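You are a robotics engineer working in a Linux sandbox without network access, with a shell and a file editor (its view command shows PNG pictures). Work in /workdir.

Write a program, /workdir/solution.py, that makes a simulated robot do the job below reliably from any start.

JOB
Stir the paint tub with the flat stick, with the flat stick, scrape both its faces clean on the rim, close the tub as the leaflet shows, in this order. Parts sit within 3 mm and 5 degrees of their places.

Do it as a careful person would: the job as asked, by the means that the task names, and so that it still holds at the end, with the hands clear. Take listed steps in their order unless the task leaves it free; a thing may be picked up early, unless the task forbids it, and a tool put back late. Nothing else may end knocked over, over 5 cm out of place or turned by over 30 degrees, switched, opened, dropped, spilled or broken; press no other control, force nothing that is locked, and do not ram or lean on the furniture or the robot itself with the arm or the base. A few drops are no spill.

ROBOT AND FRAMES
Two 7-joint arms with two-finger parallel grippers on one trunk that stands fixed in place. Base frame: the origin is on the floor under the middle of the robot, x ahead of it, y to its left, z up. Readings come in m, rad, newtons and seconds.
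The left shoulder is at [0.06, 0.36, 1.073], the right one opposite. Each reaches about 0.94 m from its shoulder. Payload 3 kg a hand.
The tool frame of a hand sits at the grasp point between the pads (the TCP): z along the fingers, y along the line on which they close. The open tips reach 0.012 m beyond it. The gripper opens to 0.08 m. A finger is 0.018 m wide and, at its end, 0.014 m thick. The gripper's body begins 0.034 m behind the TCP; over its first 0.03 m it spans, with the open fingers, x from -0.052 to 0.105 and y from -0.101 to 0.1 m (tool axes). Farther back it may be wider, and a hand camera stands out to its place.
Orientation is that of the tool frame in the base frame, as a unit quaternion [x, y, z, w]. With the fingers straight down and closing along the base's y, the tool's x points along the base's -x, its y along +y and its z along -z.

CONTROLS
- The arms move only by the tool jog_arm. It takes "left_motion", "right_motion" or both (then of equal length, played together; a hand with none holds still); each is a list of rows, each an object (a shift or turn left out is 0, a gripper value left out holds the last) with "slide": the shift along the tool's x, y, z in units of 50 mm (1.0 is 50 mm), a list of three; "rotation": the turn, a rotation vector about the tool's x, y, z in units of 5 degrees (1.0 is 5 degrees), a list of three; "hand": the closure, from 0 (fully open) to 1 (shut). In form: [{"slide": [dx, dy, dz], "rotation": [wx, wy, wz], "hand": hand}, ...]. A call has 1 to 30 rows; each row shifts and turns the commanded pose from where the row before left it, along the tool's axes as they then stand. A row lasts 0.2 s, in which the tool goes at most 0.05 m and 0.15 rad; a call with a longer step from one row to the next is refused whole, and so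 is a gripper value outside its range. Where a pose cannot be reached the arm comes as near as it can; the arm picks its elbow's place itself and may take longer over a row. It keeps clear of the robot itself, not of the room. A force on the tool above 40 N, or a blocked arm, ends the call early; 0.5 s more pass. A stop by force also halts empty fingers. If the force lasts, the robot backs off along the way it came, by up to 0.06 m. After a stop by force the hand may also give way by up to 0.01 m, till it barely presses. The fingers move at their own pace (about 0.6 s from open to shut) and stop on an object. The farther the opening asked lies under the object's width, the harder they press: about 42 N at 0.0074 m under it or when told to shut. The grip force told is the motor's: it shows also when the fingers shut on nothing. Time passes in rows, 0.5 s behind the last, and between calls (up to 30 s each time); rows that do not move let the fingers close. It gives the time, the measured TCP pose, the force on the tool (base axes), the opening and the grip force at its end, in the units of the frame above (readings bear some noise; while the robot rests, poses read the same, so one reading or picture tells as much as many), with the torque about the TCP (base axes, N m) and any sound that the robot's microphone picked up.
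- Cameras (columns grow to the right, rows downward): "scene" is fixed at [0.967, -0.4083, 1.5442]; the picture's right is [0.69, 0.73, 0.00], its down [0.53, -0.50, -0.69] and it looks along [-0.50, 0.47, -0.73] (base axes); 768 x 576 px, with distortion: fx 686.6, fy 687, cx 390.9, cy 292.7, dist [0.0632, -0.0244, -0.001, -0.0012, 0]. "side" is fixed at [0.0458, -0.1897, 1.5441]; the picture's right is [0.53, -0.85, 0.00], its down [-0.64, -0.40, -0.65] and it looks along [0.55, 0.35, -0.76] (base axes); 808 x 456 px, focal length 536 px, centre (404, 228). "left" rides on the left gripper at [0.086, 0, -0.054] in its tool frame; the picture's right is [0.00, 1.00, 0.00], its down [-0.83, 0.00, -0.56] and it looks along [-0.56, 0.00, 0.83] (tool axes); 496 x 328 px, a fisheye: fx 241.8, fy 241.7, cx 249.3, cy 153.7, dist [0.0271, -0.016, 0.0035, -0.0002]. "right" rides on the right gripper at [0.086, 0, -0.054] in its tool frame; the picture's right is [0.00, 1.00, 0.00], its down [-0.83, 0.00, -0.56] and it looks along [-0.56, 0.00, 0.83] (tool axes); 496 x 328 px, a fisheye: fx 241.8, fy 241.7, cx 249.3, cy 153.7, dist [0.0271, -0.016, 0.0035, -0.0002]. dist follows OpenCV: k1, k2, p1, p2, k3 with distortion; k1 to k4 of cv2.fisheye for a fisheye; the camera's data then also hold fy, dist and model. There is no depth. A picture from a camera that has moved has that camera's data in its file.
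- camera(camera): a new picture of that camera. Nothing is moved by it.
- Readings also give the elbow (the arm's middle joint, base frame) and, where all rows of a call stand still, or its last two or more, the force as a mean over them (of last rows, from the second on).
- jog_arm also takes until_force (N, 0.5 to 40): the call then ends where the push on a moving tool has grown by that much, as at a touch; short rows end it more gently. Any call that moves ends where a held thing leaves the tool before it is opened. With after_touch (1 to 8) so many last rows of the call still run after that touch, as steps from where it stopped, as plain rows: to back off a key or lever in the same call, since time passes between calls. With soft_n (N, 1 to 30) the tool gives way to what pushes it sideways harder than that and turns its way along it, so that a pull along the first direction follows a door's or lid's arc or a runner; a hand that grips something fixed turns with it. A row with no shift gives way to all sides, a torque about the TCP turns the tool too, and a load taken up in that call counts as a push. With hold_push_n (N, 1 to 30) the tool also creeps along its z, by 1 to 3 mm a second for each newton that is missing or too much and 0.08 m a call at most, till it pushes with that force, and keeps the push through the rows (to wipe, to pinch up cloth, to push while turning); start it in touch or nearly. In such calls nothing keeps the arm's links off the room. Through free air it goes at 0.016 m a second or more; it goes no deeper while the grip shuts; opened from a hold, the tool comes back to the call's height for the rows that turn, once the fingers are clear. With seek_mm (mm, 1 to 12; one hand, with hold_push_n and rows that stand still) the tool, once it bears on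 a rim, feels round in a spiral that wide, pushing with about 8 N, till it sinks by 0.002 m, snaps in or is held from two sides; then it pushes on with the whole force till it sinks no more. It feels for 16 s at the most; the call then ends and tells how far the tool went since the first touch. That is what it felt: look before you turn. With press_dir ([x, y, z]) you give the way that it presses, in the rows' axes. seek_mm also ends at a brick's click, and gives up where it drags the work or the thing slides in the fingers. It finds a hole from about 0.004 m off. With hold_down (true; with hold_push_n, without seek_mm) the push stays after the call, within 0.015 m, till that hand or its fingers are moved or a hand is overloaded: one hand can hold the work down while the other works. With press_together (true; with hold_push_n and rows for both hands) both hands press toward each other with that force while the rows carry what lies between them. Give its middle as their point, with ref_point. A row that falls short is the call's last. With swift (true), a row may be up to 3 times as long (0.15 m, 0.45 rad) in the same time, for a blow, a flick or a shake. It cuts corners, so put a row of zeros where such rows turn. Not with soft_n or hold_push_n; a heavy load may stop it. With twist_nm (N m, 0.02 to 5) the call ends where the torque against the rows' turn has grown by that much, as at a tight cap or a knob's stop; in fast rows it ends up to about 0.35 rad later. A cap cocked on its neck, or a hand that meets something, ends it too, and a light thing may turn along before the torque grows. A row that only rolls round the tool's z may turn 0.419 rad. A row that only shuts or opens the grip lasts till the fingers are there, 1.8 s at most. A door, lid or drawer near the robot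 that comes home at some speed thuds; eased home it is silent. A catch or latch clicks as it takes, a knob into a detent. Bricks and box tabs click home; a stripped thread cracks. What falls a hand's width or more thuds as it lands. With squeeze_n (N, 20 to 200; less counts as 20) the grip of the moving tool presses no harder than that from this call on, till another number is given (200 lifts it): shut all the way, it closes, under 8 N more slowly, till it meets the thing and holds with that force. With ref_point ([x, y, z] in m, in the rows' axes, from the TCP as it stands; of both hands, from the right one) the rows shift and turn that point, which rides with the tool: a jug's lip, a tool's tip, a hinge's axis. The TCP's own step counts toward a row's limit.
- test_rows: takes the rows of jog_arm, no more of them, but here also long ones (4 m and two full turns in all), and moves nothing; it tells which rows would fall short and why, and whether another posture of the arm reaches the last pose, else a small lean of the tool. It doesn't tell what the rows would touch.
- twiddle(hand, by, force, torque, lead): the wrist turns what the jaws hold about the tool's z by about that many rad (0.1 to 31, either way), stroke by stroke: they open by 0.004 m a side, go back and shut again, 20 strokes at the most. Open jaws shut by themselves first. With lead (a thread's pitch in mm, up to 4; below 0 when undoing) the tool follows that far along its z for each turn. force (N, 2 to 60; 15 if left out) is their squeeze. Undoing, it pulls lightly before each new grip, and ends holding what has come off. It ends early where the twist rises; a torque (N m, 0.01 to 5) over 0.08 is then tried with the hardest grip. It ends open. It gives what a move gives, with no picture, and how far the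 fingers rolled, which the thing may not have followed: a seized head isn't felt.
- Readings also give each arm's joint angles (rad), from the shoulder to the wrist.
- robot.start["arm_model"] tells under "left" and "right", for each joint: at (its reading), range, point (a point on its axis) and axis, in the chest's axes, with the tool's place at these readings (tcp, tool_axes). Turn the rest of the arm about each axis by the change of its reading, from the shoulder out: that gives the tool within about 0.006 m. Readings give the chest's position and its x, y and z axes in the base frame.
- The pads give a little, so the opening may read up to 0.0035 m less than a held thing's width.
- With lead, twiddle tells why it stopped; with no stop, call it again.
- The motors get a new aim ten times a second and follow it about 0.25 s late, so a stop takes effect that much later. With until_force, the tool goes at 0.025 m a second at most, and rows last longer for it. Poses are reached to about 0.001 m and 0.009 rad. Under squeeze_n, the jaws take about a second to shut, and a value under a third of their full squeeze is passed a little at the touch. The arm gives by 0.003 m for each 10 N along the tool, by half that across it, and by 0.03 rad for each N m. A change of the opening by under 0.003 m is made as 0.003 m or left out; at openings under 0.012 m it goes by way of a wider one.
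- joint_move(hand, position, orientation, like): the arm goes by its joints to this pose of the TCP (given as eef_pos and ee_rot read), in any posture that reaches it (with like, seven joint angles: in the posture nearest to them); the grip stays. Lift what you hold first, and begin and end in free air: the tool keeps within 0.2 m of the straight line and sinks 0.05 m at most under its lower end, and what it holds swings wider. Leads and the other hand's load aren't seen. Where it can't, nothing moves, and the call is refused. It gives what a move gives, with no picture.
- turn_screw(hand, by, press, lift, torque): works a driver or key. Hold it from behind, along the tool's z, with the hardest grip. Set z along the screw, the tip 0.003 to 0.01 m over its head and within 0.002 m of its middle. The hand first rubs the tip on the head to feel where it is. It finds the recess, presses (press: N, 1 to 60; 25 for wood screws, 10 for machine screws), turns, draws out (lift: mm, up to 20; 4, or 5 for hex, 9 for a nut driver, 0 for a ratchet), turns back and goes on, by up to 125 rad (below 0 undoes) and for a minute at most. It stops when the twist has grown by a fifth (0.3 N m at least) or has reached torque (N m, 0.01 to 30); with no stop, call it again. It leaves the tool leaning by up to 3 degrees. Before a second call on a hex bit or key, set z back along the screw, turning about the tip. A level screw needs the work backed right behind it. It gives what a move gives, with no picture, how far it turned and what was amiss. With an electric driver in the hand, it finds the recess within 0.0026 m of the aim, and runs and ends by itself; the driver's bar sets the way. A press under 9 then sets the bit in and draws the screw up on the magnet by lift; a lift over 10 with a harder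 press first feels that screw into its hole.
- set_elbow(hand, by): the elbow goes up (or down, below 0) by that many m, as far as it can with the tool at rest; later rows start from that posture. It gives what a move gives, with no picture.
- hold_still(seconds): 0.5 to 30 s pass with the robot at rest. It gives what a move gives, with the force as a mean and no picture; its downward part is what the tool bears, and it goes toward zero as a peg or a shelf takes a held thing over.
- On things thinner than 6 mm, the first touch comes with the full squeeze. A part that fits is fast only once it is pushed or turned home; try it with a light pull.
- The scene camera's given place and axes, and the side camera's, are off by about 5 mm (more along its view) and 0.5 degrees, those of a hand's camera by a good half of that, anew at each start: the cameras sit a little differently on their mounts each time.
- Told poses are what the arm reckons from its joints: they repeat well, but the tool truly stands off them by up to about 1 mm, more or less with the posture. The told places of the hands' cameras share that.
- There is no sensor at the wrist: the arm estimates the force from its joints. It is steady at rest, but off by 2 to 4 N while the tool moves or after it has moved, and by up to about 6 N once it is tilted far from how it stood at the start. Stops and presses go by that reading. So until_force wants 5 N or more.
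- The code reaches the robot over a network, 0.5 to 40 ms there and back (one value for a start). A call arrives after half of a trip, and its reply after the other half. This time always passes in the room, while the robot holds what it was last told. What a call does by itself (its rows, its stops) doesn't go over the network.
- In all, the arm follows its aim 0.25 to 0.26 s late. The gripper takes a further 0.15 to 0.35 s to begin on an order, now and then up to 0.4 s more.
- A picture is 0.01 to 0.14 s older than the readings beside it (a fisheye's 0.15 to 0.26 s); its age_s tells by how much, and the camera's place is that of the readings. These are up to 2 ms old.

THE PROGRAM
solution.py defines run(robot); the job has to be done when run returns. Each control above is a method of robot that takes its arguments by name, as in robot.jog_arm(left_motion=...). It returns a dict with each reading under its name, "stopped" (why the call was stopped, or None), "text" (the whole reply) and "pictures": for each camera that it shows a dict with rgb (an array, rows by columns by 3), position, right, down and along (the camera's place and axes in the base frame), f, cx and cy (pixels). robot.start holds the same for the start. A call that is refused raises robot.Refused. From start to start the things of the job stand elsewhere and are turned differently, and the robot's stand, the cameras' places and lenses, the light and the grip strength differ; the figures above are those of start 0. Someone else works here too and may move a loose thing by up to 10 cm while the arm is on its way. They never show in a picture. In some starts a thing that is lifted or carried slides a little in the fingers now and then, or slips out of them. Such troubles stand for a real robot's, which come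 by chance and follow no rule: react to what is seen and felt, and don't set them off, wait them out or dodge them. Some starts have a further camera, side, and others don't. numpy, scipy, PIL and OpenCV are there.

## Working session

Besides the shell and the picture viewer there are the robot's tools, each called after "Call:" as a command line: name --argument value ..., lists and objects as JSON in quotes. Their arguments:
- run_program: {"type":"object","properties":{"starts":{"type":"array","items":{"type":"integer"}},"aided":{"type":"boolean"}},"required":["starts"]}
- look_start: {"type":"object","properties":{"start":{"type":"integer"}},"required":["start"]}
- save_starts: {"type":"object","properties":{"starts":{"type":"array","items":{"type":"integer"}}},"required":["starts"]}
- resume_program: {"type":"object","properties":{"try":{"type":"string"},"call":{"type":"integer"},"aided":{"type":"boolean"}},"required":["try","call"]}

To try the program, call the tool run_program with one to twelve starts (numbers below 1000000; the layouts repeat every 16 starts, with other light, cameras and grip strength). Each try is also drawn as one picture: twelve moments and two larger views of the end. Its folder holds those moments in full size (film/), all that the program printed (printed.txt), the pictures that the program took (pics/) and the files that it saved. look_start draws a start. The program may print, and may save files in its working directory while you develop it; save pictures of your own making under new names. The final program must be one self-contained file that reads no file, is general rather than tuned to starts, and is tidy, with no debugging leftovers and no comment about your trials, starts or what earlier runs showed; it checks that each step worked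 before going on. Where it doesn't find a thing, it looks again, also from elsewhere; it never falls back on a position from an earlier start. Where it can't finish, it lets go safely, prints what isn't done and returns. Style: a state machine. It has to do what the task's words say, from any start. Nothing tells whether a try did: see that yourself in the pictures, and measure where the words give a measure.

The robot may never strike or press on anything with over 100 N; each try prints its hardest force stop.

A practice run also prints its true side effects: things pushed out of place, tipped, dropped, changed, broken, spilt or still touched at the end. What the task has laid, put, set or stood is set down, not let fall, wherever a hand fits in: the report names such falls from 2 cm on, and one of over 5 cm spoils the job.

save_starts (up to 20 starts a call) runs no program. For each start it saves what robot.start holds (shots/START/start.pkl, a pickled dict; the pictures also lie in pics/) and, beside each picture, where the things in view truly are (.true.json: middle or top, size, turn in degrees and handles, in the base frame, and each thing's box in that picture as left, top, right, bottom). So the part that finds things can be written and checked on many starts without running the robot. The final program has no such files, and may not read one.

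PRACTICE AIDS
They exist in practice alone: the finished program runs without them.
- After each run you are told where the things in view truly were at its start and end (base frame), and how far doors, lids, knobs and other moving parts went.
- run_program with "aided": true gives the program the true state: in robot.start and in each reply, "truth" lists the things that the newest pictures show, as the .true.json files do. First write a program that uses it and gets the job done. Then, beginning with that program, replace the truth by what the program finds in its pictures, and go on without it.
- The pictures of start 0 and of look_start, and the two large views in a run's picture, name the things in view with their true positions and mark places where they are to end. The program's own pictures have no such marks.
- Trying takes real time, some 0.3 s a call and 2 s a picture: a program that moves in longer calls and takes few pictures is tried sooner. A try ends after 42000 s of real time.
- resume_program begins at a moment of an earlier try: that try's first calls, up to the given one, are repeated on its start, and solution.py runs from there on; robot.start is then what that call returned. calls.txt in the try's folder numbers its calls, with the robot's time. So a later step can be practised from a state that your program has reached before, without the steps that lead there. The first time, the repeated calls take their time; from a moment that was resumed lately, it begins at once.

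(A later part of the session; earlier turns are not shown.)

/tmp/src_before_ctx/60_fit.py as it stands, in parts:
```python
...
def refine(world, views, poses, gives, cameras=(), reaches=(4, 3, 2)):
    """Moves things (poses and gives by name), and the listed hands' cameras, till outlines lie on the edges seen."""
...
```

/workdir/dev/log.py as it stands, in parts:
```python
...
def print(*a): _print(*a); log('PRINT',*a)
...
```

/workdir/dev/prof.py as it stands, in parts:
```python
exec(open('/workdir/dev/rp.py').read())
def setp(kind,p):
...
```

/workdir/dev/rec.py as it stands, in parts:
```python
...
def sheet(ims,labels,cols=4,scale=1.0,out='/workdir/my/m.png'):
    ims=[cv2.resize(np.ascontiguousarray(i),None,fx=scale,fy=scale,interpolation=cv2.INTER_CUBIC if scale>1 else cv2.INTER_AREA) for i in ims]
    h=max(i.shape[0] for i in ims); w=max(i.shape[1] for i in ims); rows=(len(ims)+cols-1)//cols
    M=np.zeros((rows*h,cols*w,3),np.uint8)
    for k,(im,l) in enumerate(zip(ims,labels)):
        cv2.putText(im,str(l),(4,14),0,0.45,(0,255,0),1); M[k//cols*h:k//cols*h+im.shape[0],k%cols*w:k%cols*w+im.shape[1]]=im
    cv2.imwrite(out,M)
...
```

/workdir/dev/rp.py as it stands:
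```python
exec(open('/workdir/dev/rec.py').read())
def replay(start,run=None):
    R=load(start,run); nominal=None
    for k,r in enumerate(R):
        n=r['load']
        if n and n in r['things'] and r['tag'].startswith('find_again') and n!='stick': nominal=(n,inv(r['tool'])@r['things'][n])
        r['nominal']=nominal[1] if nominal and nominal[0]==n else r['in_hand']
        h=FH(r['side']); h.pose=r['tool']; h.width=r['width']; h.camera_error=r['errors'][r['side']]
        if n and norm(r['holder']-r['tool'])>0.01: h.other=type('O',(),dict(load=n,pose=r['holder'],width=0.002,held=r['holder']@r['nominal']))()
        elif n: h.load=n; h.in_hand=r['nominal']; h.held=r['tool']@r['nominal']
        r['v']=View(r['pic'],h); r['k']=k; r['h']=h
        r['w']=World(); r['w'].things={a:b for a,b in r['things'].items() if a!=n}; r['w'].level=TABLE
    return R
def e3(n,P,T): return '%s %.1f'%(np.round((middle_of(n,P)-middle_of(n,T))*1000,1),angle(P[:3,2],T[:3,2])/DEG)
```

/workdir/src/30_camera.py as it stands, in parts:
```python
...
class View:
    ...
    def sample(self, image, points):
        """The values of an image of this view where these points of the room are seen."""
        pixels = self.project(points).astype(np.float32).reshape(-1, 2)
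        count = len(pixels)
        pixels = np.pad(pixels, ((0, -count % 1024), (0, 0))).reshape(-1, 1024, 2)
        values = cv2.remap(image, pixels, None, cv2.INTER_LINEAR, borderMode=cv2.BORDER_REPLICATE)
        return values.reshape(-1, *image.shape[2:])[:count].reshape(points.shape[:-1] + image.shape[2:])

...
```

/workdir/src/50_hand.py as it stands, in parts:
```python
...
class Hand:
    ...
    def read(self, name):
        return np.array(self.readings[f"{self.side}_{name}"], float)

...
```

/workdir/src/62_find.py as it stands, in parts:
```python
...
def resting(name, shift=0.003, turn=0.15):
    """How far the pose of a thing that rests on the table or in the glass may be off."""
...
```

Call:
run_program --starts '[54,55,56,57,58,59,60,61,62,63]' --aided true

```text
start 54: the program ran to its end; ended at 121 s after 60 calls; force stops 0; side effects: none; picture: runs/025_start54/film.png
truly, at the start (base frame, m): flat stick middle [0.785, 0.066, 0.849], turned -84.0 degrees; paint tub middle [0.61, 0.018, 0.786], turned 0.0 degrees; purple ring middle [0.473, 0.012, 0.746], turned -171.0 degrees; sieve middle [0.549, 0.163, 0.755], turned -96.0 degrees; tub lid middle [0.563, -0.122, 0.76], turned -63.0 degrees; spout middle [0.778, -0.113, 0.76], turned 31.0 degrees; spout cap middle [0.775, 0.164, 0.748], turned 142.0 degrees; leaflet middle [0.564, 0.309, 0.873], turned 2.0 degrees; yellow ring middle [0.425, 0.133, 0.746], turned 0.0 degrees; green ring middle [0.385, 0.053, 0.746], turned 0.0 degrees
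truly, at the end (base frame, m): flat stick middle [0.785, 0.066, 0.849], turned -84.0 degrees; paint tub middle [0.61, 0.018, 0.786], turned 0.0 degrees; purple ring middle [0.473, 0.012, 0.746], turned -171.0 degrees; sieve middle [0.549, 0.163, 0.755], turned -96.0 degrees; tub lid middle [0.632, -0.118, 0.76], turned -61.0 degrees; spout middle [0.778, -0.113, 0.76], turned 31.0 degrees; spout cap middle [0.775, 0.164, 0.748], turned 142.0 degrees; green ring middle [0.385, 0.053, 0.746], turned 0.0 degrees; yellow ring middle [0.425, 0.133, 0.746], turned 0.0 degrees; leaflet middle [0.564, 0.309, 0.873], turned 2.0 degrees; drip glass middle [0.787, 0.049, 0.79], turned 6.0 degrees

start 55: the program ran to its end; ended at 114 s after 61 calls; force stops 0; side effects: none; picture: runs/025_start55/film.png
truly, at the start (base frame, m): flat stick middle [0.672, 0.07, 0.849], turned -61.0 degrees; paint tub middle [0.56, 0.118, 0.786], turned 0.0 degrees; purple ring middle [0.469, 0.233, 0.746], turned 56.0 degrees; sieve middle [0.568, 0.242, 0.755], turned 176.0 degrees; tub lid middle [0.42, 0.04, 0.76], turned 0.0 degrees; spout middle [0.641, 0.248, 0.76], turned -46.0 degrees; spout cap middle [0.575, -0.042, 0.748], turned -149.0 degrees; leaflet middle [0.563, 0.429, 0.873], turned 2.0 degrees; yellow ring middle [0.375, 0.233, 0.746], turned 0.0 degrees; drip glass middle [0.68, 0.054, 0.79], turned 29.0 degrees; green ring middle [0.335, 0.153, 0.746], turned 0.0 degrees
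truly, at the end (base frame, m): flat stick middle [0.672, 0.07, 0.849], turned -61.0 degrees; paint tub middle [0.56, 0.118, 0.786], turned 0.0 degrees; purple ring middle [0.469, 0.233, 0.746], turned 56.0 degrees; sieve middle [0.568, 0.242, 0.755], turned 176.0 degrees; tub lid middle [0.42, 0.04, 0.76], turned 0.0 degrees; spout middle [0.641, 0.248, 0.76], turned -46.0 degrees; spout cap middle [0.575, -0.042, 0.748], turned -149.0 degrees; green ring middle [0.335, 0.153, 0.746], turned 0.0 degrees; yellow ring middle [0.375, 0.233, 0.746], turned 0.0 degrees; leaflet middle [0.563, 0.429, 0.873], turned 2.0 degrees; drip glass middle [0.68, 0.054, 0.79], turned 29.0 degrees

start 56: the program ran to its end; ended at 114 s after 57 calls; force stops 0; side effects: none; picture: runs/025_start56/film.png
truly, at the start (base frame, m): flat stick middle [0.775, 0.229, 0.849], turned -70.0 degrees; paint tub middle [0.66, 0.118, 0.786], turned 0.0 degrees; purple ring middle [0.562, 0.223, 0.746], turned 123.0 degrees; sieve middle [0.817, 0.046, 0.755], turned -10.0 degrees; tub lid middle [0.565, -0.058, 0.76], turned 39.0 degrees; spout middle [0.695, 0.206, 0.76], turned -159.0 degrees; spout cap middle [0.698, -0.044, 0.748], turned 19.0 degrees; leaflet middle [0.662, 0.435, 0.873], turned 12.0 degrees; yellow ring middle [0.475, 0.233, 0.746], turned 0.0 degrees; green ring middle [0.435, 0.153, 0.746], turned 0.0 degrees; drip glass middle [0.781, 0.212, 0.79], turned 20.0 degrees
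truly, at the end (base frame, m): flat stick middle [0.775, 0.229, 0.849], turned -70.0 degrees; paint tub middle [0.66, 0.118, 0.786], turned 0.0 degrees; purple ring middle [0.562, 0.223, 0.746], turned 123.0 degrees; sieve middle [0.817, 0.046, 0.755], turned -10.0 degrees; tub lid middle [0.565, -0.058, 0.76], turned 39.0 degrees; spout middle [0.695, 0.206, 0.76], turned -159.0 degrees; spout cap middle [0.698, -0.044, 0.748], turned 19.0 degrees; green ring middle [0.435, 0.153, 0.746], turned 0.0 degrees; yellow ring middle [0.475, 0.233, 0.746], turned 0.0 degrees; drip glass middle [0.781, 0.212, 0.79], turned 20.0 degrees; leaflet middle [0.662, 0.435, 0.873], turned 12.0 degrees

start 57: the program ran to its end; ended at 117 s after 57 calls; force stops 0; side effects: none; picture: runs/025_start57/film.png
truly, at the start (base frame, m): flat stick middle [0.671, 0.126, 0.849], turned -105.0 degrees; paint tub middle [0.51, 0.018, 0.786], turned 0.0 degrees; purple ring middle [0.57, 0.148, 0.746], turned -111.0 degrees; sieve middle [0.466, 0.178, 0.755], turned 77.0 degrees; tub lid middle [0.48, -0.134, 0.76], turned 92.0 degrees; spout middle [0.707, -0.015, 0.76], turned -72.0 degrees; spout cap middle [0.65, -0.033, 0.748], turned 78.0 degrees; leaflet middle [0.57, 0.342, 0.873], turned -9.0 degrees; drip glass middle [0.667, 0.109, 0.79], turned -15.0 degrees
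truly, at the end (base frame, m): flat stick middle [0.671, 0.126, 0.849], turned -105.0 degrees; paint tub middle [0.51, 0.018, 0.786], turned 0.0 degrees; purple ring middle [0.57, 0.148, 0.746], turned -111.0 degrees; sieve middle [0.466, 0.178, 0.755], turned 77.0 degrees; tub lid middle [0.48, -0.134, 0.76], turned 92.0 degrees; spout middle [0.707, -0.015, 0.76], turned -72.0 degrees; spout cap middle [0.65, -0.033, 0.748], turned 78.0 degrees; green ring middle [0.285, 0.053, 0.746], turned 0.0 degrees; yellow ring middle [0.325, 0.133, 0.746], turned 0.0 degrees; drip glass middle [0.667, 0.109, 0.79], turned -15.0 degrees; leaflet middle [0.57, 0.342, 0.873], turned -9.0 degrees

start 58: the program ran to its end; ended at 120 s after 59 calls; force stops 0; side effects: none; picture: runs/025_start58/film.png
truly, at the start (base frame, m): flat stick middle [0.658, 0.191, 0.849], turned -127.0 degrees; paint tub middle [0.56, 0.068, 0.786], turned 0.0 degrees; purple ring middle [0.38, -0.001, 0.746], turned -44.0 degrees; sieve middle [0.855, -0.011, 0.755], turned -138.0 degrees; tub lid middle [0.547, -0.081, 0.76], turned -16.0 degrees; spout middle [0.738, -0.067, 0.76], turned 26.0 degrees; spout cap middle [0.515, 0.199, 0.748], turned -147.0 degrees; leaflet middle [0.542, 0.373, 0.873], turned 1.0 degrees; drip glass middle [0.648, 0.177, 0.79], turned -37.0 degrees; yellow ring middle [0.375, 0.183, 0.746], turned 0.0 degrees; green ring middle [0.335, 0.103, 0.746], turned 0.0 degrees
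truly, at the end (base frame, m): flat stick middle [0.658, 0.191, 0.849], turned -127.0 degrees; paint tub middle [0.56, 0.068, 0.786], turned 0.0 degrees; purple ring middle [0.38, -0.001, 0.746], turned -44.0 degrees; sieve middle [0.855, -0.011, 0.755], turned -138.0 degrees; tub lid middle [0.547, -0.081, 0.76], turned -16.0 degrees; spout middle [0.738, -0.067, 0.76], turned 26.0 degrees; spout cap middle [0.515, 0.199, 0.748], turned -147.0 degrees; green ring middle [0.335, 0.103, 0.746], turned 0.0 degrees; yellow ring middle [0.375, 0.183, 0.746], turned 0.0 degrees; drip glass middle [0.648, 0.177, 0.79], turned -37.0 degrees; leaflet middle [0.542, 0.373, 0.873], turned 1.0 degrees

start 59: the program ran to its end; ended at 110 s after 56 calls; force stops 0; side effects: none; picture: runs/025_start59/film.png
truly, at the start (base frame, m): flat stick middle [0.687, 0.104, 0.849], turned -64.0 degrees; paint tub middle [0.51, 0.018, 0.786], turned 0.0 degrees; purple ring middle [0.301, -0.042, 0.746], turned -152.0 degrees; sieve middle [0.77, 0.108, 0.755], turned 110.0 degrees; tub lid middle [0.658, -0.124, 0.76], turned 82.0 degrees; spout middle [0.559, 0.124, 0.756], turned 87.0 degrees; spout cap middle [0.622, 0.101, 0.748], turned 54.0 degrees; leaflet middle [0.484, 0.329, 0.873], turned 7.0 degrees
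truly, at the end (base frame, m): flat stick middle [0.687, 0.104, 0.849], turned -64.0 degrees; paint tub middle [0.51, 0.018, 0.786], turned 0.0 degrees; purple ring middle [0.301, -0.042, 0.746], turned -152.0 degrees; sieve middle [0.77, 0.108, 0.755], turned 110.0 degrees; tub lid middle [0.658, -0.124, 0.76], turned 82.0 degrees; spout middle [0.559, 0.124, 0.756], turned 87.0 degrees; spout cap middle [0.622, 0.101, 0.748], turned 54.0 degrees; green ring middle [0.285, 0.053, 0.746], turned 0.0 degrees; yellow ring middle [0.325, 0.133, 0.746], turned 0.0 degrees; leaflet middle [0.484, 0.329, 0.873], turned 7.0 degrees; drip glass middle [0.694, 0.089, 0.79], turned 26.0 degrees

start 60: the program ran to its end; ended at 119 s after 63 calls; force stops 0; side effects: none; picture: runs/025_start60/film.png
truly, at the start (base frame, m): flat stick middle [0.531, 0.155, 0.849], turned -89.0 degrees; paint tub middle [0.51, 0.018, 0.786], turned 0.0 degrees; purple ring middle [0.402, 0.149, 0.746], turned 20.0 degrees; sieve middle [0.405, 0.037, 0.755], turned -106.0 degrees; tub lid middle [0.305, -0.044, 0.76], turned -1.0 degrees; spout middle [0.78, 0.045, 0.76], turned -32.0 degrees; spout cap middle [0.69, 0.062, 0.748], turned -165.0 degrees; leaflet middle [0.496, 0.338, 0.873], turned 6.0 degrees; drip glass middle [0.531, 0.138, 0.79], turned 1.0 degrees; yellow ring middle [0.325, 0.133, 0.746], turned 0.0 degrees
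truly, at the end (base frame, m): flat stick middle [0.531, 0.155, 0.849], turned -89.0 degrees; paint tub middle [0.51, 0.018, 0.786], turned 0.0 degrees; purple ring middle [0.402, 0.149, 0.746], turned 20.0 degrees; sieve middle [0.405, 0.037, 0.755], turned -106.0 degrees; tub lid middle [0.305, -0.044, 0.76], turned -1.0 degrees; spout middle [0.78, 0.045, 0.76], turned -32.0 degrees; spout cap middle [0.69, 0.062, 0.748], turned -165.0 degrees; yellow ring middle [0.325, 0.133, 0.746], turned 0.0 degrees; green ring middle [0.285, 0.053, 0.746], turned 0.0 degrees; drip glass middle [0.531, 0.138, 0.79], turned 1.0 degrees; leaflet middle [0.496, 0.338, 0.873], turned 6.0 degrees

start 61: the program ran to its end; ended at 122 s after 61 calls; force stops 0; side effects: none; picture: runs/025_start61/film.png
truly, at the start (base frame, m): flat stick middle [0.832, 0.144, 0.849], turned -123.0 degrees; paint tub middle [0.66, 0.068, 0.786], turned 0.0 degrees; purple ring middle [0.554, 0.121, 0.746], turned -108.0 degrees; sieve middle [0.736, -0.098, 0.755], turned -30.0 degrees; tub lid middle [0.497, -0.074, 0.76], turned 130.0 degrees; spout middle [0.842, 0.02, 0.76], turned 36.0 degrees; spout cap middle [0.733, 0.163, 0.748], turned -138.0 degrees; leaflet middle [0.663, 0.347, 0.873], turned 6.0 degrees; yellow ring middle [0.475, 0.183, 0.746], turned 0.0 degrees
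truly, at the end (base frame, m): flat stick middle [0.832, 0.144, 0.849], turned -123.0 degrees; paint tub middle [0.66, 0.068, 0.786], turned 0.0 degrees; purple ring middle [0.554, 0.121, 0.746], turned -108.0 degrees; sieve middle [0.736, -0.098, 0.755], turned -30.0 degrees; tub lid middle [0.497, -0.074, 0.76], turned 130.0 degrees; spout middle [0.842, 0.02, 0.76], turned 36.0 degrees; spout cap middle [0.733, 0.163, 0.748], turned -138.0 degrees; green ring middle [0.435, 0.103, 0.746], turned 0.0 degrees; yellow ring middle [0.475, 0.183, 0.746], turned 0.0 degrees; leaflet middle [0.663, 0.347, 0.873], turned 6.0 degrees; drip glass middle [0.822, 0.13, 0.79], turned -33.0 degrees

start 62: the program ran to its end; ended at 117 s after 59 calls; force stops 0; side effects: none; picture: runs/025_start62/film.png
truly, at the start (base frame, m): flat stick middle [0.789, -0.014, 0.849], turned -106.0 degrees; paint tub middle [0.61, 0.018, 0.786], turned 0.0 degrees; purple ring middle [0.609, -0.091, 0.746], turned -41.0 degrees; sieve middle [0.54, 0.141, 0.755], turned -167.0 degrees; tub lid middle [0.429, -0.098, 0.76], turned 145.0 degrees; spout middle [0.704, -0.089, 0.76], turned -75.0 degrees; spout cap middle [0.541, -0.109, 0.748], turned -155.0 degrees; leaflet middle [0.65, 0.322, 0.873], turned 2.0 degrees; yellow ring middle [0.425, 0.133, 0.746], turned 0.0 degrees; green ring middle [0.385, 0.053, 0.746], turned 0.0 degrees
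truly, at the end (base frame, m): flat stick middle [0.789, -0.014, 0.849], turned -106.0 degrees; paint tub middle [0.61, 0.018, 0.786], turned 0.0 degrees; purple ring middle [0.609, -0.091, 0.746], turned -41.0 degrees; sieve middle [0.54, 0.141, 0.755], turned -167.0 degrees; tub lid middle [0.429, -0.098, 0.76], turned 145.0 degrees; spout middle [0.704, -0.089, 0.76], turned -75.0 degrees; spout cap middle [0.541, -0.109, 0.748], turned -155.0 degrees; green ring middle [0.385, 0.053, 0.746], turned 0.0 degrees; yellow ring middle [0.425, 0.133, 0.746], turned 0.0 degrees; leaflet middle [0.65, 0.322, 0.873], turned 2.0 degrees; drip glass middle [0.785, -0.031, 0.79], turned -15.0 degrees

start 63: the program ran to its end; ended at 122 s after 61 calls; force stops 0; side effects: none; picture: runs/025_start63/film.png
truly, at the start (base frame, m): flat stick middle [0.773, 0.061, 0.849], turned -100.0 degrees; paint tub middle [0.61, 0.018, 0.786], turned 0.0 degrees; purple ring middle [0.676, -0.119, 0.746], turned -98.0 degrees; sieve middle [0.504, 0.026, 0.755], turned -6.0 degrees; tub lid middle [0.425, -0.095, 0.76], turned -127.0 degrees; spout middle [0.656, 0.142, 0.76], turned -153.0 degrees; spout cap middle [0.532, 0.128, 0.748], turned 121.0 degrees; leaflet middle [0.656, 0.319, 0.873], turned 5.0 degrees; drip glass middle [0.77, 0.043, 0.79], turned -10.0 degrees; yellow ring middle [0.425, 0.133, 0.746], turned 0.0 degrees
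truly, at the end (base frame, m): flat stick middle [0.773, 0.061, 0.849], turned -100.0 degrees; paint tub middle [0.61, 0.018, 0.786], turned 0.0 degrees; purple ring middle [0.676, -0.119, 0.746], turned -98.0 degrees; sieve middle [0.504, 0.026, 0.755], turned -6.0 degrees; tub lid middle [0.425, -0.095, 0.76], turned -127.0 degrees; spout middle [0.656, 0.142, 0.76], turned -153.0 degrees; spout cap middle [0.532, 0.128, 0.748], turned 121.0 degrees; green ring middle [0.385, 0.053, 0.746], turned 0.0 degrees; yellow ring middle [0.425, 0.133, 0.746], turned 0.0 degrees; leaflet middle [0.656, 0.319, 0.873], turned 5.0 degrees; drip glass middle [0.77, 0.043, 0.79], turned -10.0 degrees
```

```bash
cd /workdir; cat > /tmp/s.py <<'E'
exec(open('/workdir/dev/rp.py').read())
# average the finger picture over all calibrated cameras, resampled on the planes x=+9 and x=-9 of the tool
ys=np.arange(30,62,0.1)/1000; zs=np.arange(18,-16,-0.1)/1000
acc={9:[], -9:[]}; rows=[]
for s in range(54,64):
    R=replay(s,25)
    for r in R: r['v'].hand.camera_error=R[-1]['errors'][r['side']]
    for side in ('left','right'):
        rs=[r for r in R if r['side']==side and r['width']>0.079]
        for x in acc:
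            for m in (1,-1):
                P=np.stack(np.broadcast_arrays(x/1000,m*ys[None],zs[:,None]),-1)
                acc[x].append(np.median([r['v'].sample(r['v'].rgb,P@r['tool'][:3,:3].T+r['tool'][:3,3]) for r in rs],0))
        es=[]
        for r in rs:
            if r['tag'].startswith('close'):
                n=r['tag'][6:]; T=r['truth'][n]; P=refine(r['w'],[r['v']],{n:r['things'][n]},{n:resting(n,0.002)},reaches=(6,4,2))[n]
                es.append(r['tool'][:3,:3].T@(P-T)[:3,3]*1000)
        print(s,side,len(es),'close error in tool xy',np.round(np.mean(es,0)[:2],1),'sd',np.round(np.std(es,0)[:2],1))
ims=[]
for x in acc:
    im=np.mean(acc[x],0); im=(255*(im/im.max())**0.6).astype(np.uint8)[:,:,::-1].copy(); im=cv2.resize(im,None,fx=1.6,fy=1.6)
    for y in range(30,62,2): cv2.line(im,(int((y-30)*16),0),(int((y-30)*16),12 if y%10 else 30),(0,255,0))
    for z in range(18,-16,-2): cv2.line(im,(0,int((18-z)*16)),(12 if z%10 else 30,int((18-z)*16)),(0,255,0))
    ims.append(im)
sheet(ims,['','',],2)
E
python /tmp/s.py
```

```text
54 left 4 close error in tool xy [0.7 0.8] sd [0.8 0.3]
54 right 4 close error in tool xy [1.3 0.3] sd [0.2 0.5]
55 left 4 close error in tool xy [-0.5  0. ] sd [0.4 0.5]
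55 right 4 close error in tool xy [-0.  -0.1] sd [0.7 0.6]
56 left 4 close error in tool xy [0.6 0.7] sd [0.1 0.2]
56 right 4 close error in tool xy [-0.6 -0.8] sd [0.4 0.1]
57 left 4 close error in tool xy [1.5 0.5] sd [0.4 0.4]
57 right 4 close error in tool xy [-0.8 -0.6] sd [0.4 0.6]
58 left 4 close error in tool xy [0.  0.2] sd [0.5 0.7]
58 right 4 close error in tool xy [ 0.2 -0.3] sd [0.4 0.4]
59 left 4 close error in tool xy [0.2 0.4] sd [0.2 0.6]
59 right 4 close error in tool xy [ 0.3 -0.5] sd [0.7 0.3]
60 left 4 close error in tool xy [-0.8  1.9] sd [1.  0.5]
60 right 4 close error in tool xy [-0.5  0.3] sd [0.4 0.2]
61 left 4 close error in tool xy [0.3 1.3] sd [0.3 0.3]
61 right 4 close error in tool xy [0.  0.5] sd [0.4 0.3]
62 left 4 close error in tool xy [0.8 0.7] sd [0.7 0.5]
62 right 4 close error in tool xy [-1.5 -2.1] sd [0.4 0.2]
63 left 4 close error in tool xy [ 0.6 -0.4] sd [0.5 0.2]
63 right 4 close error in tool xy [-0.2 -1.4] sd [0.3 0.4]
```

View /workdir/my/m.png

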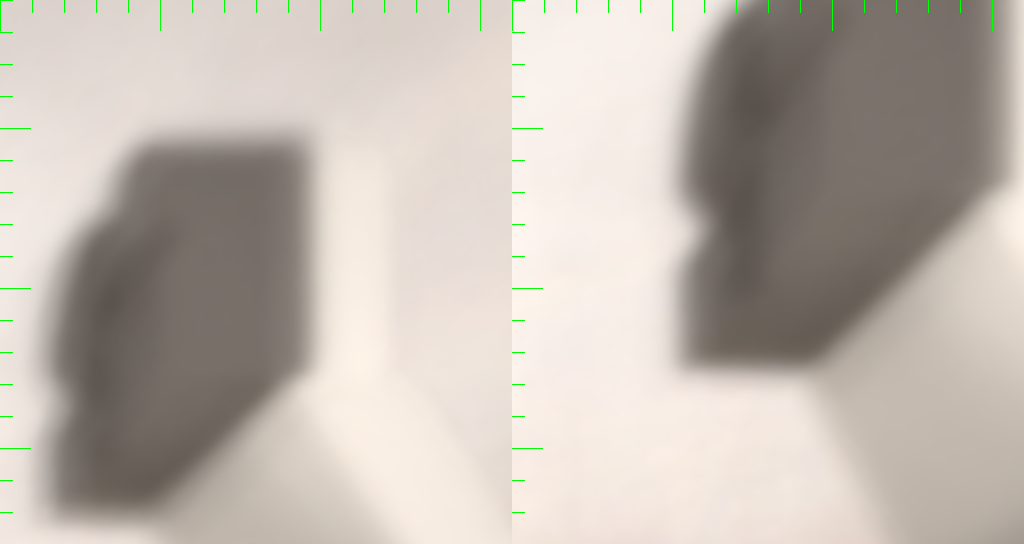

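```bash
cd /workdir; wc -l src/*.py; cat src/10_base.py src/20_arm.py src/25_shapes.py
```

```text
  105 src/10_base.py
  114 src/20_arm.py
  203 src/25_shapes.py
   62 src/30_camera.py
   59 src/40_world.py
  244 src/50_hand.py
  109 src/60_fit.py
  155 src/62_find.py
  231 src/65_sight.py
  233 src/70_plan.py
  362 src/80_job.py
 1877 total
import contextlib
import functools
import itertools
import math
from collections import namedtuple

import cv2
import numpy as np
from scipy import ndimage
from scipy.optimize import least_squares
from scipy.spatial.transform import Rotation

# ---------------------------------------------------------------- geometry

X, Y, Z = np.eye(3)
DEG = math.pi / 180


def unit(v):
    v = np.asarray(v, float)
    return v / np.maximum(np.linalg.norm(v, axis=-1, keepdims=True), 1e-12)


def norm(v):
    return float(np.linalg.norm(v))


def rot(v):
    return Rotation.from_rotvec(np.reshape(v, (-1, 3))).as_matrix().reshape(np.shape(v) + (3,))


def rotvec(R):
    return Rotation.from_matrix(R).as_rotvec()


def angle(a, b):
    return math.acos(np.clip(unit(a) @ unit(b), -1, 1))


def heading(a):
    return np.stack([np.cos(a), np.sin(a), np.zeros_like(a)], -1)


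def pose(p=(0, 0, 0), R=np.eye(3)):
    T = np.zeros(np.broadcast_shapes(np.shape(p)[:-1], np.shape(R)[:-2]) + (4, 4))
    T[..., :3, :3], T[..., :3, 3], T[..., 3, 3] = R, p, 1
    return T


def frame(p, z, y=None):
    """The pose at p with this z axis and a y axis as near to y as may be."""
    z = unit(z)
    if y is None:
        y = Y if abs(z[1]) < 0.9 else X
    y = unit(y - z * (y @ z))
    return pose(p, np.column_stack([np.cross(y, z), y, z]))


def spin(v):
    return pose(R=rot(v))


def shifted(T, d):
    T = T.copy()
    T[..., :3, 3] += d
    return T


def inv(T):
    return np.linalg.inv(T)


def apply(T, points):
    return points @ np.swapaxes(T[..., :3, :3], -1, -2) + T[..., None, :3, 3]


def between(A, B, s):
    """The pose at the fraction s of the straight way from A to B."""
    turn = rotvec(A[:3, :3].T @ B[:3, :3])
    return pose(A[:3, 3] + s * (B[:3, 3] - A[:3, 3]), A[:3, :3] @ rot(turn * s))


def apart(A, B):
    """Distance and angle between two poses."""
    return norm(B[:3, 3] - A[:3, 3]), norm(rotvec(A[:3, :3].T @ B[:3, :3]))


def divide(way, step, turn):
    """The poses after the first along a polyline of poses, at most step and turn apart."""
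    out = []
    for A, B in zip(way, way[1:]):
        d, a = apart(A, B)
        n = max(1, math.ceil(max(d / step, a / turn)))
        out += [between(A, B, (i + 1) / n) for i in range(n)]
    return out


class Trouble(Exception):
    """A step did not work out; the state machine looks again and retries."""


class Missing(Trouble):
    """A thing is not where it was last seen."""


# ---------------------------------------------------------------- arm model

def balls(xs, ys, zs, r):
    return np.array([[x, y, z, r] for x in xs for y in ys for z in zs])


HAND_BALLS = np.vstack([
    balls([-0.016, 0.016], np.linspace(-0.086, 0.086, 9), [-0.05, -0.072], 0.016),
    balls([0], np.linspace(-0.072, 0.072, 5), [-0.1, -0.125], 0.034),
    balls([-0.044], [-0.012, 0.012], [-0.042, -0.06, -0.078], 0.009),
    balls([0.088], [0], [-0.054], 0.022),
    balls([0.075], [0], [-0.08], 0.02),
    balls([0.055], [0], [-0.105], 0.02),
    balls([0], [0], [-0.15, -0.185, -0.215, -0.24], 0.053),
])


FINGER_BALLS = np.vstack([balls([-0.006, 0.006], [0.003, 0.011], [0.009, 0.001], 0.003),
                          balls([0], [0.012], [-0.008], 0.011), balls([0], [0.022], [-0.024], 0.013)])


def finger_balls(opening):
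    """Balls that cover both fingers at this opening (or each of these), in the tool frame."""
    one = FINGER_BALLS + np.asarray(opening)[..., None, None] * [0, 0.5, 0, 0]
    return np.concatenate([one, one * [1, -1, 1, 1]], -2)


def place_balls(T, local):
    centres = apply(T, local[..., :3])
    return np.concatenate([centres, np.broadcast_to(local[..., 3:], centres.shape[:-1] + (1,))], -1)


class Arm:
    """Forward and inverse kinematics of one arm, for many postures at once."""

    def __init__(self, model, chest):
        self.zero = np.array(model["at"])
        self.low, self.high = np.array(model["range"]).T
        self.points = np.array(model["point"]) + chest
        self.axes = unit(model["axis"])
        x, y, z = model["tool_axes"]
        self.tool = frame(np.array(model["tcp"]) + chest, np.array(z), np.array(y))
        self.cross = np.array([np.cross(np.eye(3), a) for a in self.axes])
        self.shoulder, _, upper, elbow, wrist = self.points[:5]
        back = self.axes[4] * np.sign(self.axes[4] @ (elbow - wrist))
        hinge, side = self.axes[3], self.axes[5]
        self.link_balls = [
            (2, np.array([[*(self.shoulder + s * (upper - self.shoulder)), 0.07] for s in (0.3, 0.6, 0.9)]
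                         + [[*(elbow + s * hinge), 0.062] for s in (-0.055, 0.055)])),
            (4, np.array([[*(wrist + s * back), 0.06] for s in (0, 0.17, 0.24, 0.31)]
                         + [[*(wrist + s * back + t * side), 0.052]
                            for s in (0, 0.06, 0.12) for t in (-0.075, 0.075)]))]

    def links(self, q):
        d = np.atleast_2d(q) - self.zero
        T, out = np.eye(4), []
        for i, K in enumerate(self.cross):
            J = np.tile(np.eye(4), (len(d), 1, 1))
            J[:, :3, :3] += np.sin(d[:, i, None, None]) * K + (1 - np.cos(d[:, i, None, None])) * (K @ K)
            J[:, :3, 3] = self.points[i] - J[:, :3, :3] @ self.points[i]
            T = T @ J
            out.append(T)
        return out

    def forward(self, q):
        return self.links(q)[-1] @ self.tool

    def arm_balls(self, q):
        links = self.links(q)
        return np.concatenate([place_balls(links[i], b) for i, b in self.link_balls], 1)

    def solve(self, goals, seeds, rounds=30):
        """Damped least squares from the seeds. Gives the postures and which of them reach."""
        q = np.array(seeds, float)
        for k in range(rounds + 1):
            links = self.links(q)
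            T = links[-1] @ self.tool
            error = np.hstack([goals[:, :3, 3] - T[:, :3, 3],
                               0.3 * rotvec(goals[:, :3, :3] @ np.swapaxes(T[:, :3, :3], 1, 2))])
            size = np.linalg.norm(error, axis=1)
            if k == rounds or size.max() < 1e-4:
                return q, size < 5e-4
            J = np.empty((len(q), 6, 7))
            for i, L in enumerate(links):
                axis = L[:, :3, :3] @ self.axes[i]
                point = L[:, :3, :3] @ self.points[i] + L[:, :3, 3]
                J[:, :3, i], J[:, 3:, i] = np.cross(axis, T[:, :3, 3] - point), 0.3 * axis
            Jt = np.swapaxes(J, 1, 2)
            damping = (1e-5 + 0.02 * size)[:, None, None] * np.eye(6)
            step = (Jt @ np.linalg.solve(J @ Jt + damping, error[..., None]))[..., 0]
            step /= np.maximum(1, np.abs(step).max(1, keepdims=True) / 0.5)
            q = np.clip(q + step, self.low, self.high)

    def seeds(self, goal):
        """Elbow-up postures that face the goal, with several swivels and turns of the wrist."""
        reach = goal[:3, 3] - 0.2 * goal[:3, 2] - self.shoulder
        sign = self.axes[0][2]
        base = sign * math.atan2(reach[1], reach[0])
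        out = np.array([[base - 0.6 * s, 0.3, s, 1.7, 0, 1.1, 0] for s in (0, -0.7, 0.7)])
        rolls = []
        for q, T in zip(out, self.forward(out)):
            x = T[:3, :3].T @ goal[:3, 0]
            roll = sign * math.atan2(x[1], x[0])
            rolls.append([[*q[:6], r] for r in (roll - 2 * math.pi, roll, roll + 2 * math.pi)
                          if self.low[6] - 0.7 < r < self.high[6] + 0.7])
        return np.clip(sum(rolls, []), self.low, self.high)

    def slack(self, q):
        """How far (rad) postures are from a joint's stop, a straight elbow or a straight wrist."""
        q = np.atleast_2d(q)
        stops = np.minimum(q - self.low, self.high - q).min(1)
        return np.minimum(stops, q[:, 3] - 0.55)


# ---------------------------------------------------------------- the shapes of things

TABLE = 0.74
TUB_FLOOR, TUB_HEIGHT, PAINT_LEVEL = 0.006, 0.08, 0.035
VESSELS = ("glass", "tub")
STICK_LENGTH, GLASS_FLOOR = 0.2, 0.012
LEAFLET_HALF, LEAFLET_RISE, LEAFLET_RUN, LEAFLET_DEPTH = 0.21, 0.265, 0.135, 0.195


def mm(values):
    return np.array(values, float) / 1000


# Round things, along their own z from the foot up: the corners (height, radius) of the outside, and other rims.
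PROFILES = {
    "tub": mm([(0, 57.7), (25.5, 57.7), (25.5, 48.5), (80, 48.5)]),
    "glass": mm([(0, 24), (100, 24)]),
    "lid": mm([(0.3, 54.6), (10.4, 54.6), (10.4, 17.7), (29.1, 17.7), (29.1, 15), (40.7, 15)]),
    "ring": mm([(0.5, 23.9), (12.5, 23.9)]),
    "sieve": mm([(1.5, 10.6), (21.7, 11), (21.7, 14.65), (29.6, 14.65)]),
    "spout": mm([(0.2, 20.25), (23.1, 20.25), (32.8, 8.85), (35.9, 8.85), (35.9, 4.4), (46.8, 4.4), (50.8, 3.1)]),
    "cap": mm([(0.4, 8.15), (20.4, 8.1)]),
}
RIMS = {"tub": mm([(25.5, 49.7)]), "lid": mm([(40.7, 12)]), "ring": mm([(0.5, 19.4), (12.5, 19.4)]), "sieve": mm([(29.6, 8.25)])}
BORES = {"ring": 0.0194}
PLAIN = ("ring", "spout", "cap")  # Of one dark colour, so that only their silhouettes show.

# Flat things: their plane in the thing's frame, the corners of the outline in it, and half the thickness.
SLABS = {
    "tub": (pose([0, 0, -TUB_FLOOR / 2]), mm([(-65, -65), (65, -65), (65, 65), (-65, 65)]), TUB_FLOOR / 2),
    "stick": (spin(X * 90 * DEG), mm([(-12.5, 8), (-9, 2), (-4, 0), (4, 0), (9, 2), (12.5, 8), (12.5, 190),
                                      (9, 197), (4, 200), (-4, 200), (-9, 197), (-12.5, 190)]), 0.001),
    "leaflet": (spin(X * math.atan2(LEAFLET_RISE, LEAFLET_RUN)),
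                mm([(-210, 0), (210, 0), (210, 297), (-210, 297)]), 0.0005),
}

# What a camera sees of a gripper, in the tool frame; the finger is the one at +y, with the jaws shut.
FINGER_BOXES = mm([[(-9.5, 1.2, -10), (9.5, 14.5, 12.5)], [(-10, 5, -20), (10, 24, 0)], [(-11, 12, -36), (11, 36, -14)]])
PALM_BOX = mm([(-33, -110, -100), (33, 110, -33)])

# How the parts can lie on the table: tilt of the axis and height of the foot. The first is the handiest.
RESTS = {
    "lid": [(0.0, 0.0)],
    "ring": [(0.0, 0.0)],
    "sieve": [(0.0, 0.0)],
    "spout": [(90 * DEG, 0.0205), (121 * DEG, 0.0295), (0.0, 0.0)],
    "cap": [(90 * DEG, 0.0084), (0.0, 0.0)],
}


def kind_of(name):
    return name.split()[-1]


def levelled(P):
    """The same pose of a round thing, turned about its axis so that its y axis is level."""
    return frame(P[:3, 3], P[:3, 2], np.cross(Z, P[:3, 2]) if abs(P[2, 2]) < 0.97 else Y)


def yaw_of(P):
    return math.atan2(-P[0, 1], P[1, 1])


@functools.cache
def cylinders(kind, pick=max):
    """Cylinders (from, to, radius) round a thing or, with pick=min, inside it."""
    if kind == "stick":
        return [(0.0, STICK_LENGTH, 0.0125)]
    out = [(-TUB_FLOOR, 0.0, 0.092)] if kind == "tub" and pick is max else []
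    for a, b in zip(PROFILES[kind], PROFILES[kind][1:]):
        if b[0] > a[0]:
            cuts = np.linspace(a, b, 2 + int(abs(b[1] - a[1]) / 0.004))
            out += [(p[0], q[0], pick(p[1], q[1])) for p, q in zip(cuts, cuts[1:])]
    return out


def bulk_of(name):
    """The middle of a thing's bulk, in its own frame."""
    if name == "leaflet":
        return np.array([0, LEAFLET_RUN, LEAFLET_RISE]) / 2
    low, high, radius = np.array(cylinders(kind_of(name))).T
    return np.average((low + high) / 2, weights=(high - low) * radius ** 2) * Z


def middle_of(name, T):
    return apply(T, bulk_of(name)[None])[..., 0, :]


def cover(name):
    """Balls that cover a thing, in its own frame."""
    out = []
    for low, high, radius in cylinders(kind_of(name)):
        r = min(radius, max(high - low, 0.006) / 2)
        around = [0 * X] if radius - r < 0.002 else [(radius - r) * heading(a * 30 * DEG) for a in range(12)]
        for z in np.linspace(low + r, high - r, math.ceil(max(high - low - 2 * r, 0) / (1.5 * r)) + 1):
            out += [[*(p + z * Z), r] for p in around]
    return np.array(out)


def distance_to(name, T, points):
    """Distance of points from the thing at T, below zero inside it."""
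    local = (points - T[:3, 3]) @ T[:3, :3]
    x, y, z = np.moveaxis(local, -1, 0)
    if name == "leaflet":
        front = (z * LEAFLET_RUN - y * LEAFLET_RISE) / math.hypot(LEAFLET_RUN, LEAFLET_RISE)
        return np.maximum.reduce([np.abs(x) - LEAFLET_HALF, front, z - LEAFLET_RISE, y - LEAFLET_DEPTH]) - 0.004
    gaps = []
    for low, high, radius in cylinders(kind_of(name)):
        a, b = np.hypot(x, y) - radius, np.maximum(low - z, z - high)
        gaps.append(np.hypot(np.maximum(a, 0), np.maximum(b, 0)) + np.minimum(np.maximum(a, b), 0))
    return np.minimum.reduce(gaps)


def sight_lines(T, points, eye):
    """Starts and ways of the lines from points to the eye, in the frame T."""
    return (points - T[:3, 3]) @ T[:3, :3], (eye - points) @ T[:3, :3]


def span(start, way, low, high):
    """The stretch (0 to 1) of lines in which a coordinate lies between low and high."""
    way = np.where(np.abs(way) < 1e-9, 1e-9, way)
    a, b = (low - start) / way, (high - start) / way
    return np.maximum(np.minimum(a, b), 0), np.minimum(np.maximum(a, b), 1)


def crosses_box(start, way, low, high):
    first, last = span(start, way, low, high)
    return first.max(-1) < last.min(-1)


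def crosses_round(kind, start, way, margin):
    def radius_at(t):
        return np.hypot(start[..., 0] + t * way[..., 0], start[..., 1] + t * way[..., 1])

    nearest = -(start[..., :2] * way[..., :2]).sum(-1) / np.maximum((way[..., :2] ** 2).sum(-1), 1e-12)
    hit = np.zeros(nearest.shape, bool)
    for low, high, radius in cylinders(kind, min):
        first, last = span(start[..., 2], way[..., 2], low - margin, high + margin)
        inside = (first < last) & (radius_at(np.clip(nearest, first, last)) < radius + margin)
        if kind in BORES:
            inside &= np.maximum(radius_at(first), radius_at(last)) > BORES[kind] - margin
        hit |= inside
    return hit


def hides(name, T, points, eye, margin):
    """Whether the thing at T, grown by the margin, stands between points and the eye."""
    kind = kind_of(name)
    if kind in PROFILES:
        return crosses_round(kind, *sight_lines(T, points, eye), margin)
    plane, corners, half = SLABS[kind]
    return crosses_box(*sight_lines(T @ plane, points, eye),
                       np.r_[corners.min(0), -half] - margin, np.r_[corners.max(0), half] + margin)


def round_lines(kind, eye, spacing):
    """Points and directions on the rims and on the flanks of a round thing, for each eye in its frame."""
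    profile = PROFILES[kind]
    closed = np.vstack([[0, 0], profile, [profile[-1, 0], 0]])
    ways = unit(np.diff(closed, axis=0))
    convex = ways[:-1, 1] * ways[1:, 0] - ways[:-1, 0] * ways[1:, 1] > 0.4
    for height, radius in [*profile[convex], *RIMS.get(kind, [])]:
        a = np.linspace(0, 2 * math.pi, max(round(2 * math.pi * radius / spacing), 8), endpoint=False)
        out = np.broadcast_to(heading(a), (len(eye), len(a), 3))
        yield radius * out + height * Z, np.cross(Z, out)
    for (h0, r0), (h1, r1) in zip(profile, profile[1:]):
        if h1 - h0 > 0.003:
            touch = (r0 - (eye[:, 2] - h0) * (r0 - r1) / (h1 - h0)) / np.maximum(np.hypot(eye[:, 0], eye[:, 1]), 1e-6)
            count = max(round((h1 - h0) / spacing), 1)
            s = ((np.arange(count) + 0.5) / count)[:, None]
            for side in (1, -1):
                out = heading(np.arctan2(eye[:, 1], eye[:, 0]) + side * np.arccos(np.clip(touch, -1, 1)))[:, None]
                along = ((r1 - r0) * out + (h1 - h0) * Z) * (np.abs(touch) < 1)[:, None, None]
                yield r0 * out + h0 * Z + s * along, along + 0 * s


def flat_lines(kind, eye, spacing):
    """Points and directions on the silhouette of a flat thing, for each eye in its frame."""
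    plane, corners, half = SLABS[kind]
    eye = apply(inv(plane), eye)
    corners = np.pad(corners, ((0, 0), (0, 1)))
    for a, b in zip(corners, np.roll(corners, -1, 0)):
        count = max(round(norm(b - a) / spacing), 1)
        edge_seen = (eye - a) @ np.cross(b - a, Z) > 0
        depth = half * np.sign(eye[:, 2]) * np.where(edge_seen, -1, 1)
        points = a + np.outer((np.arange(count) + 0.5) / count, b - a) + depth[:, None, None] * Z
        yield apply(plane, points), 0 * points + plane[:3, :3] @ (b - a)


def outline(name, poses, eye, spacing):
    """For each pose of a thing: points on its edges, their directions, and which of them it does not hide itself."""
    kind = kind_of(name)
    eye = apply(inv(poses), eye[None])[:, 0]
    lines = [*(round_lines(kind, eye, spacing) if kind in PROFILES else ()),
             *(flat_lines(kind, eye, spacing) if kind in SLABS else ())]
    points, tangents = (np.concatenate(parts, 1) for parts in zip(*lines))
    seen = tangents.any(-1)
    if kind in PROFILES:
        rays = eye[:, None] - points
        seen &= ~crosses_round(kind, points - rays * (kind in PLAIN), rays * (1 + (kind in PLAIN)), -0.0002)
    return apply(poses, points), tangents @ np.swapaxes(poses[:, :3, :3], 1, 2), seen
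```

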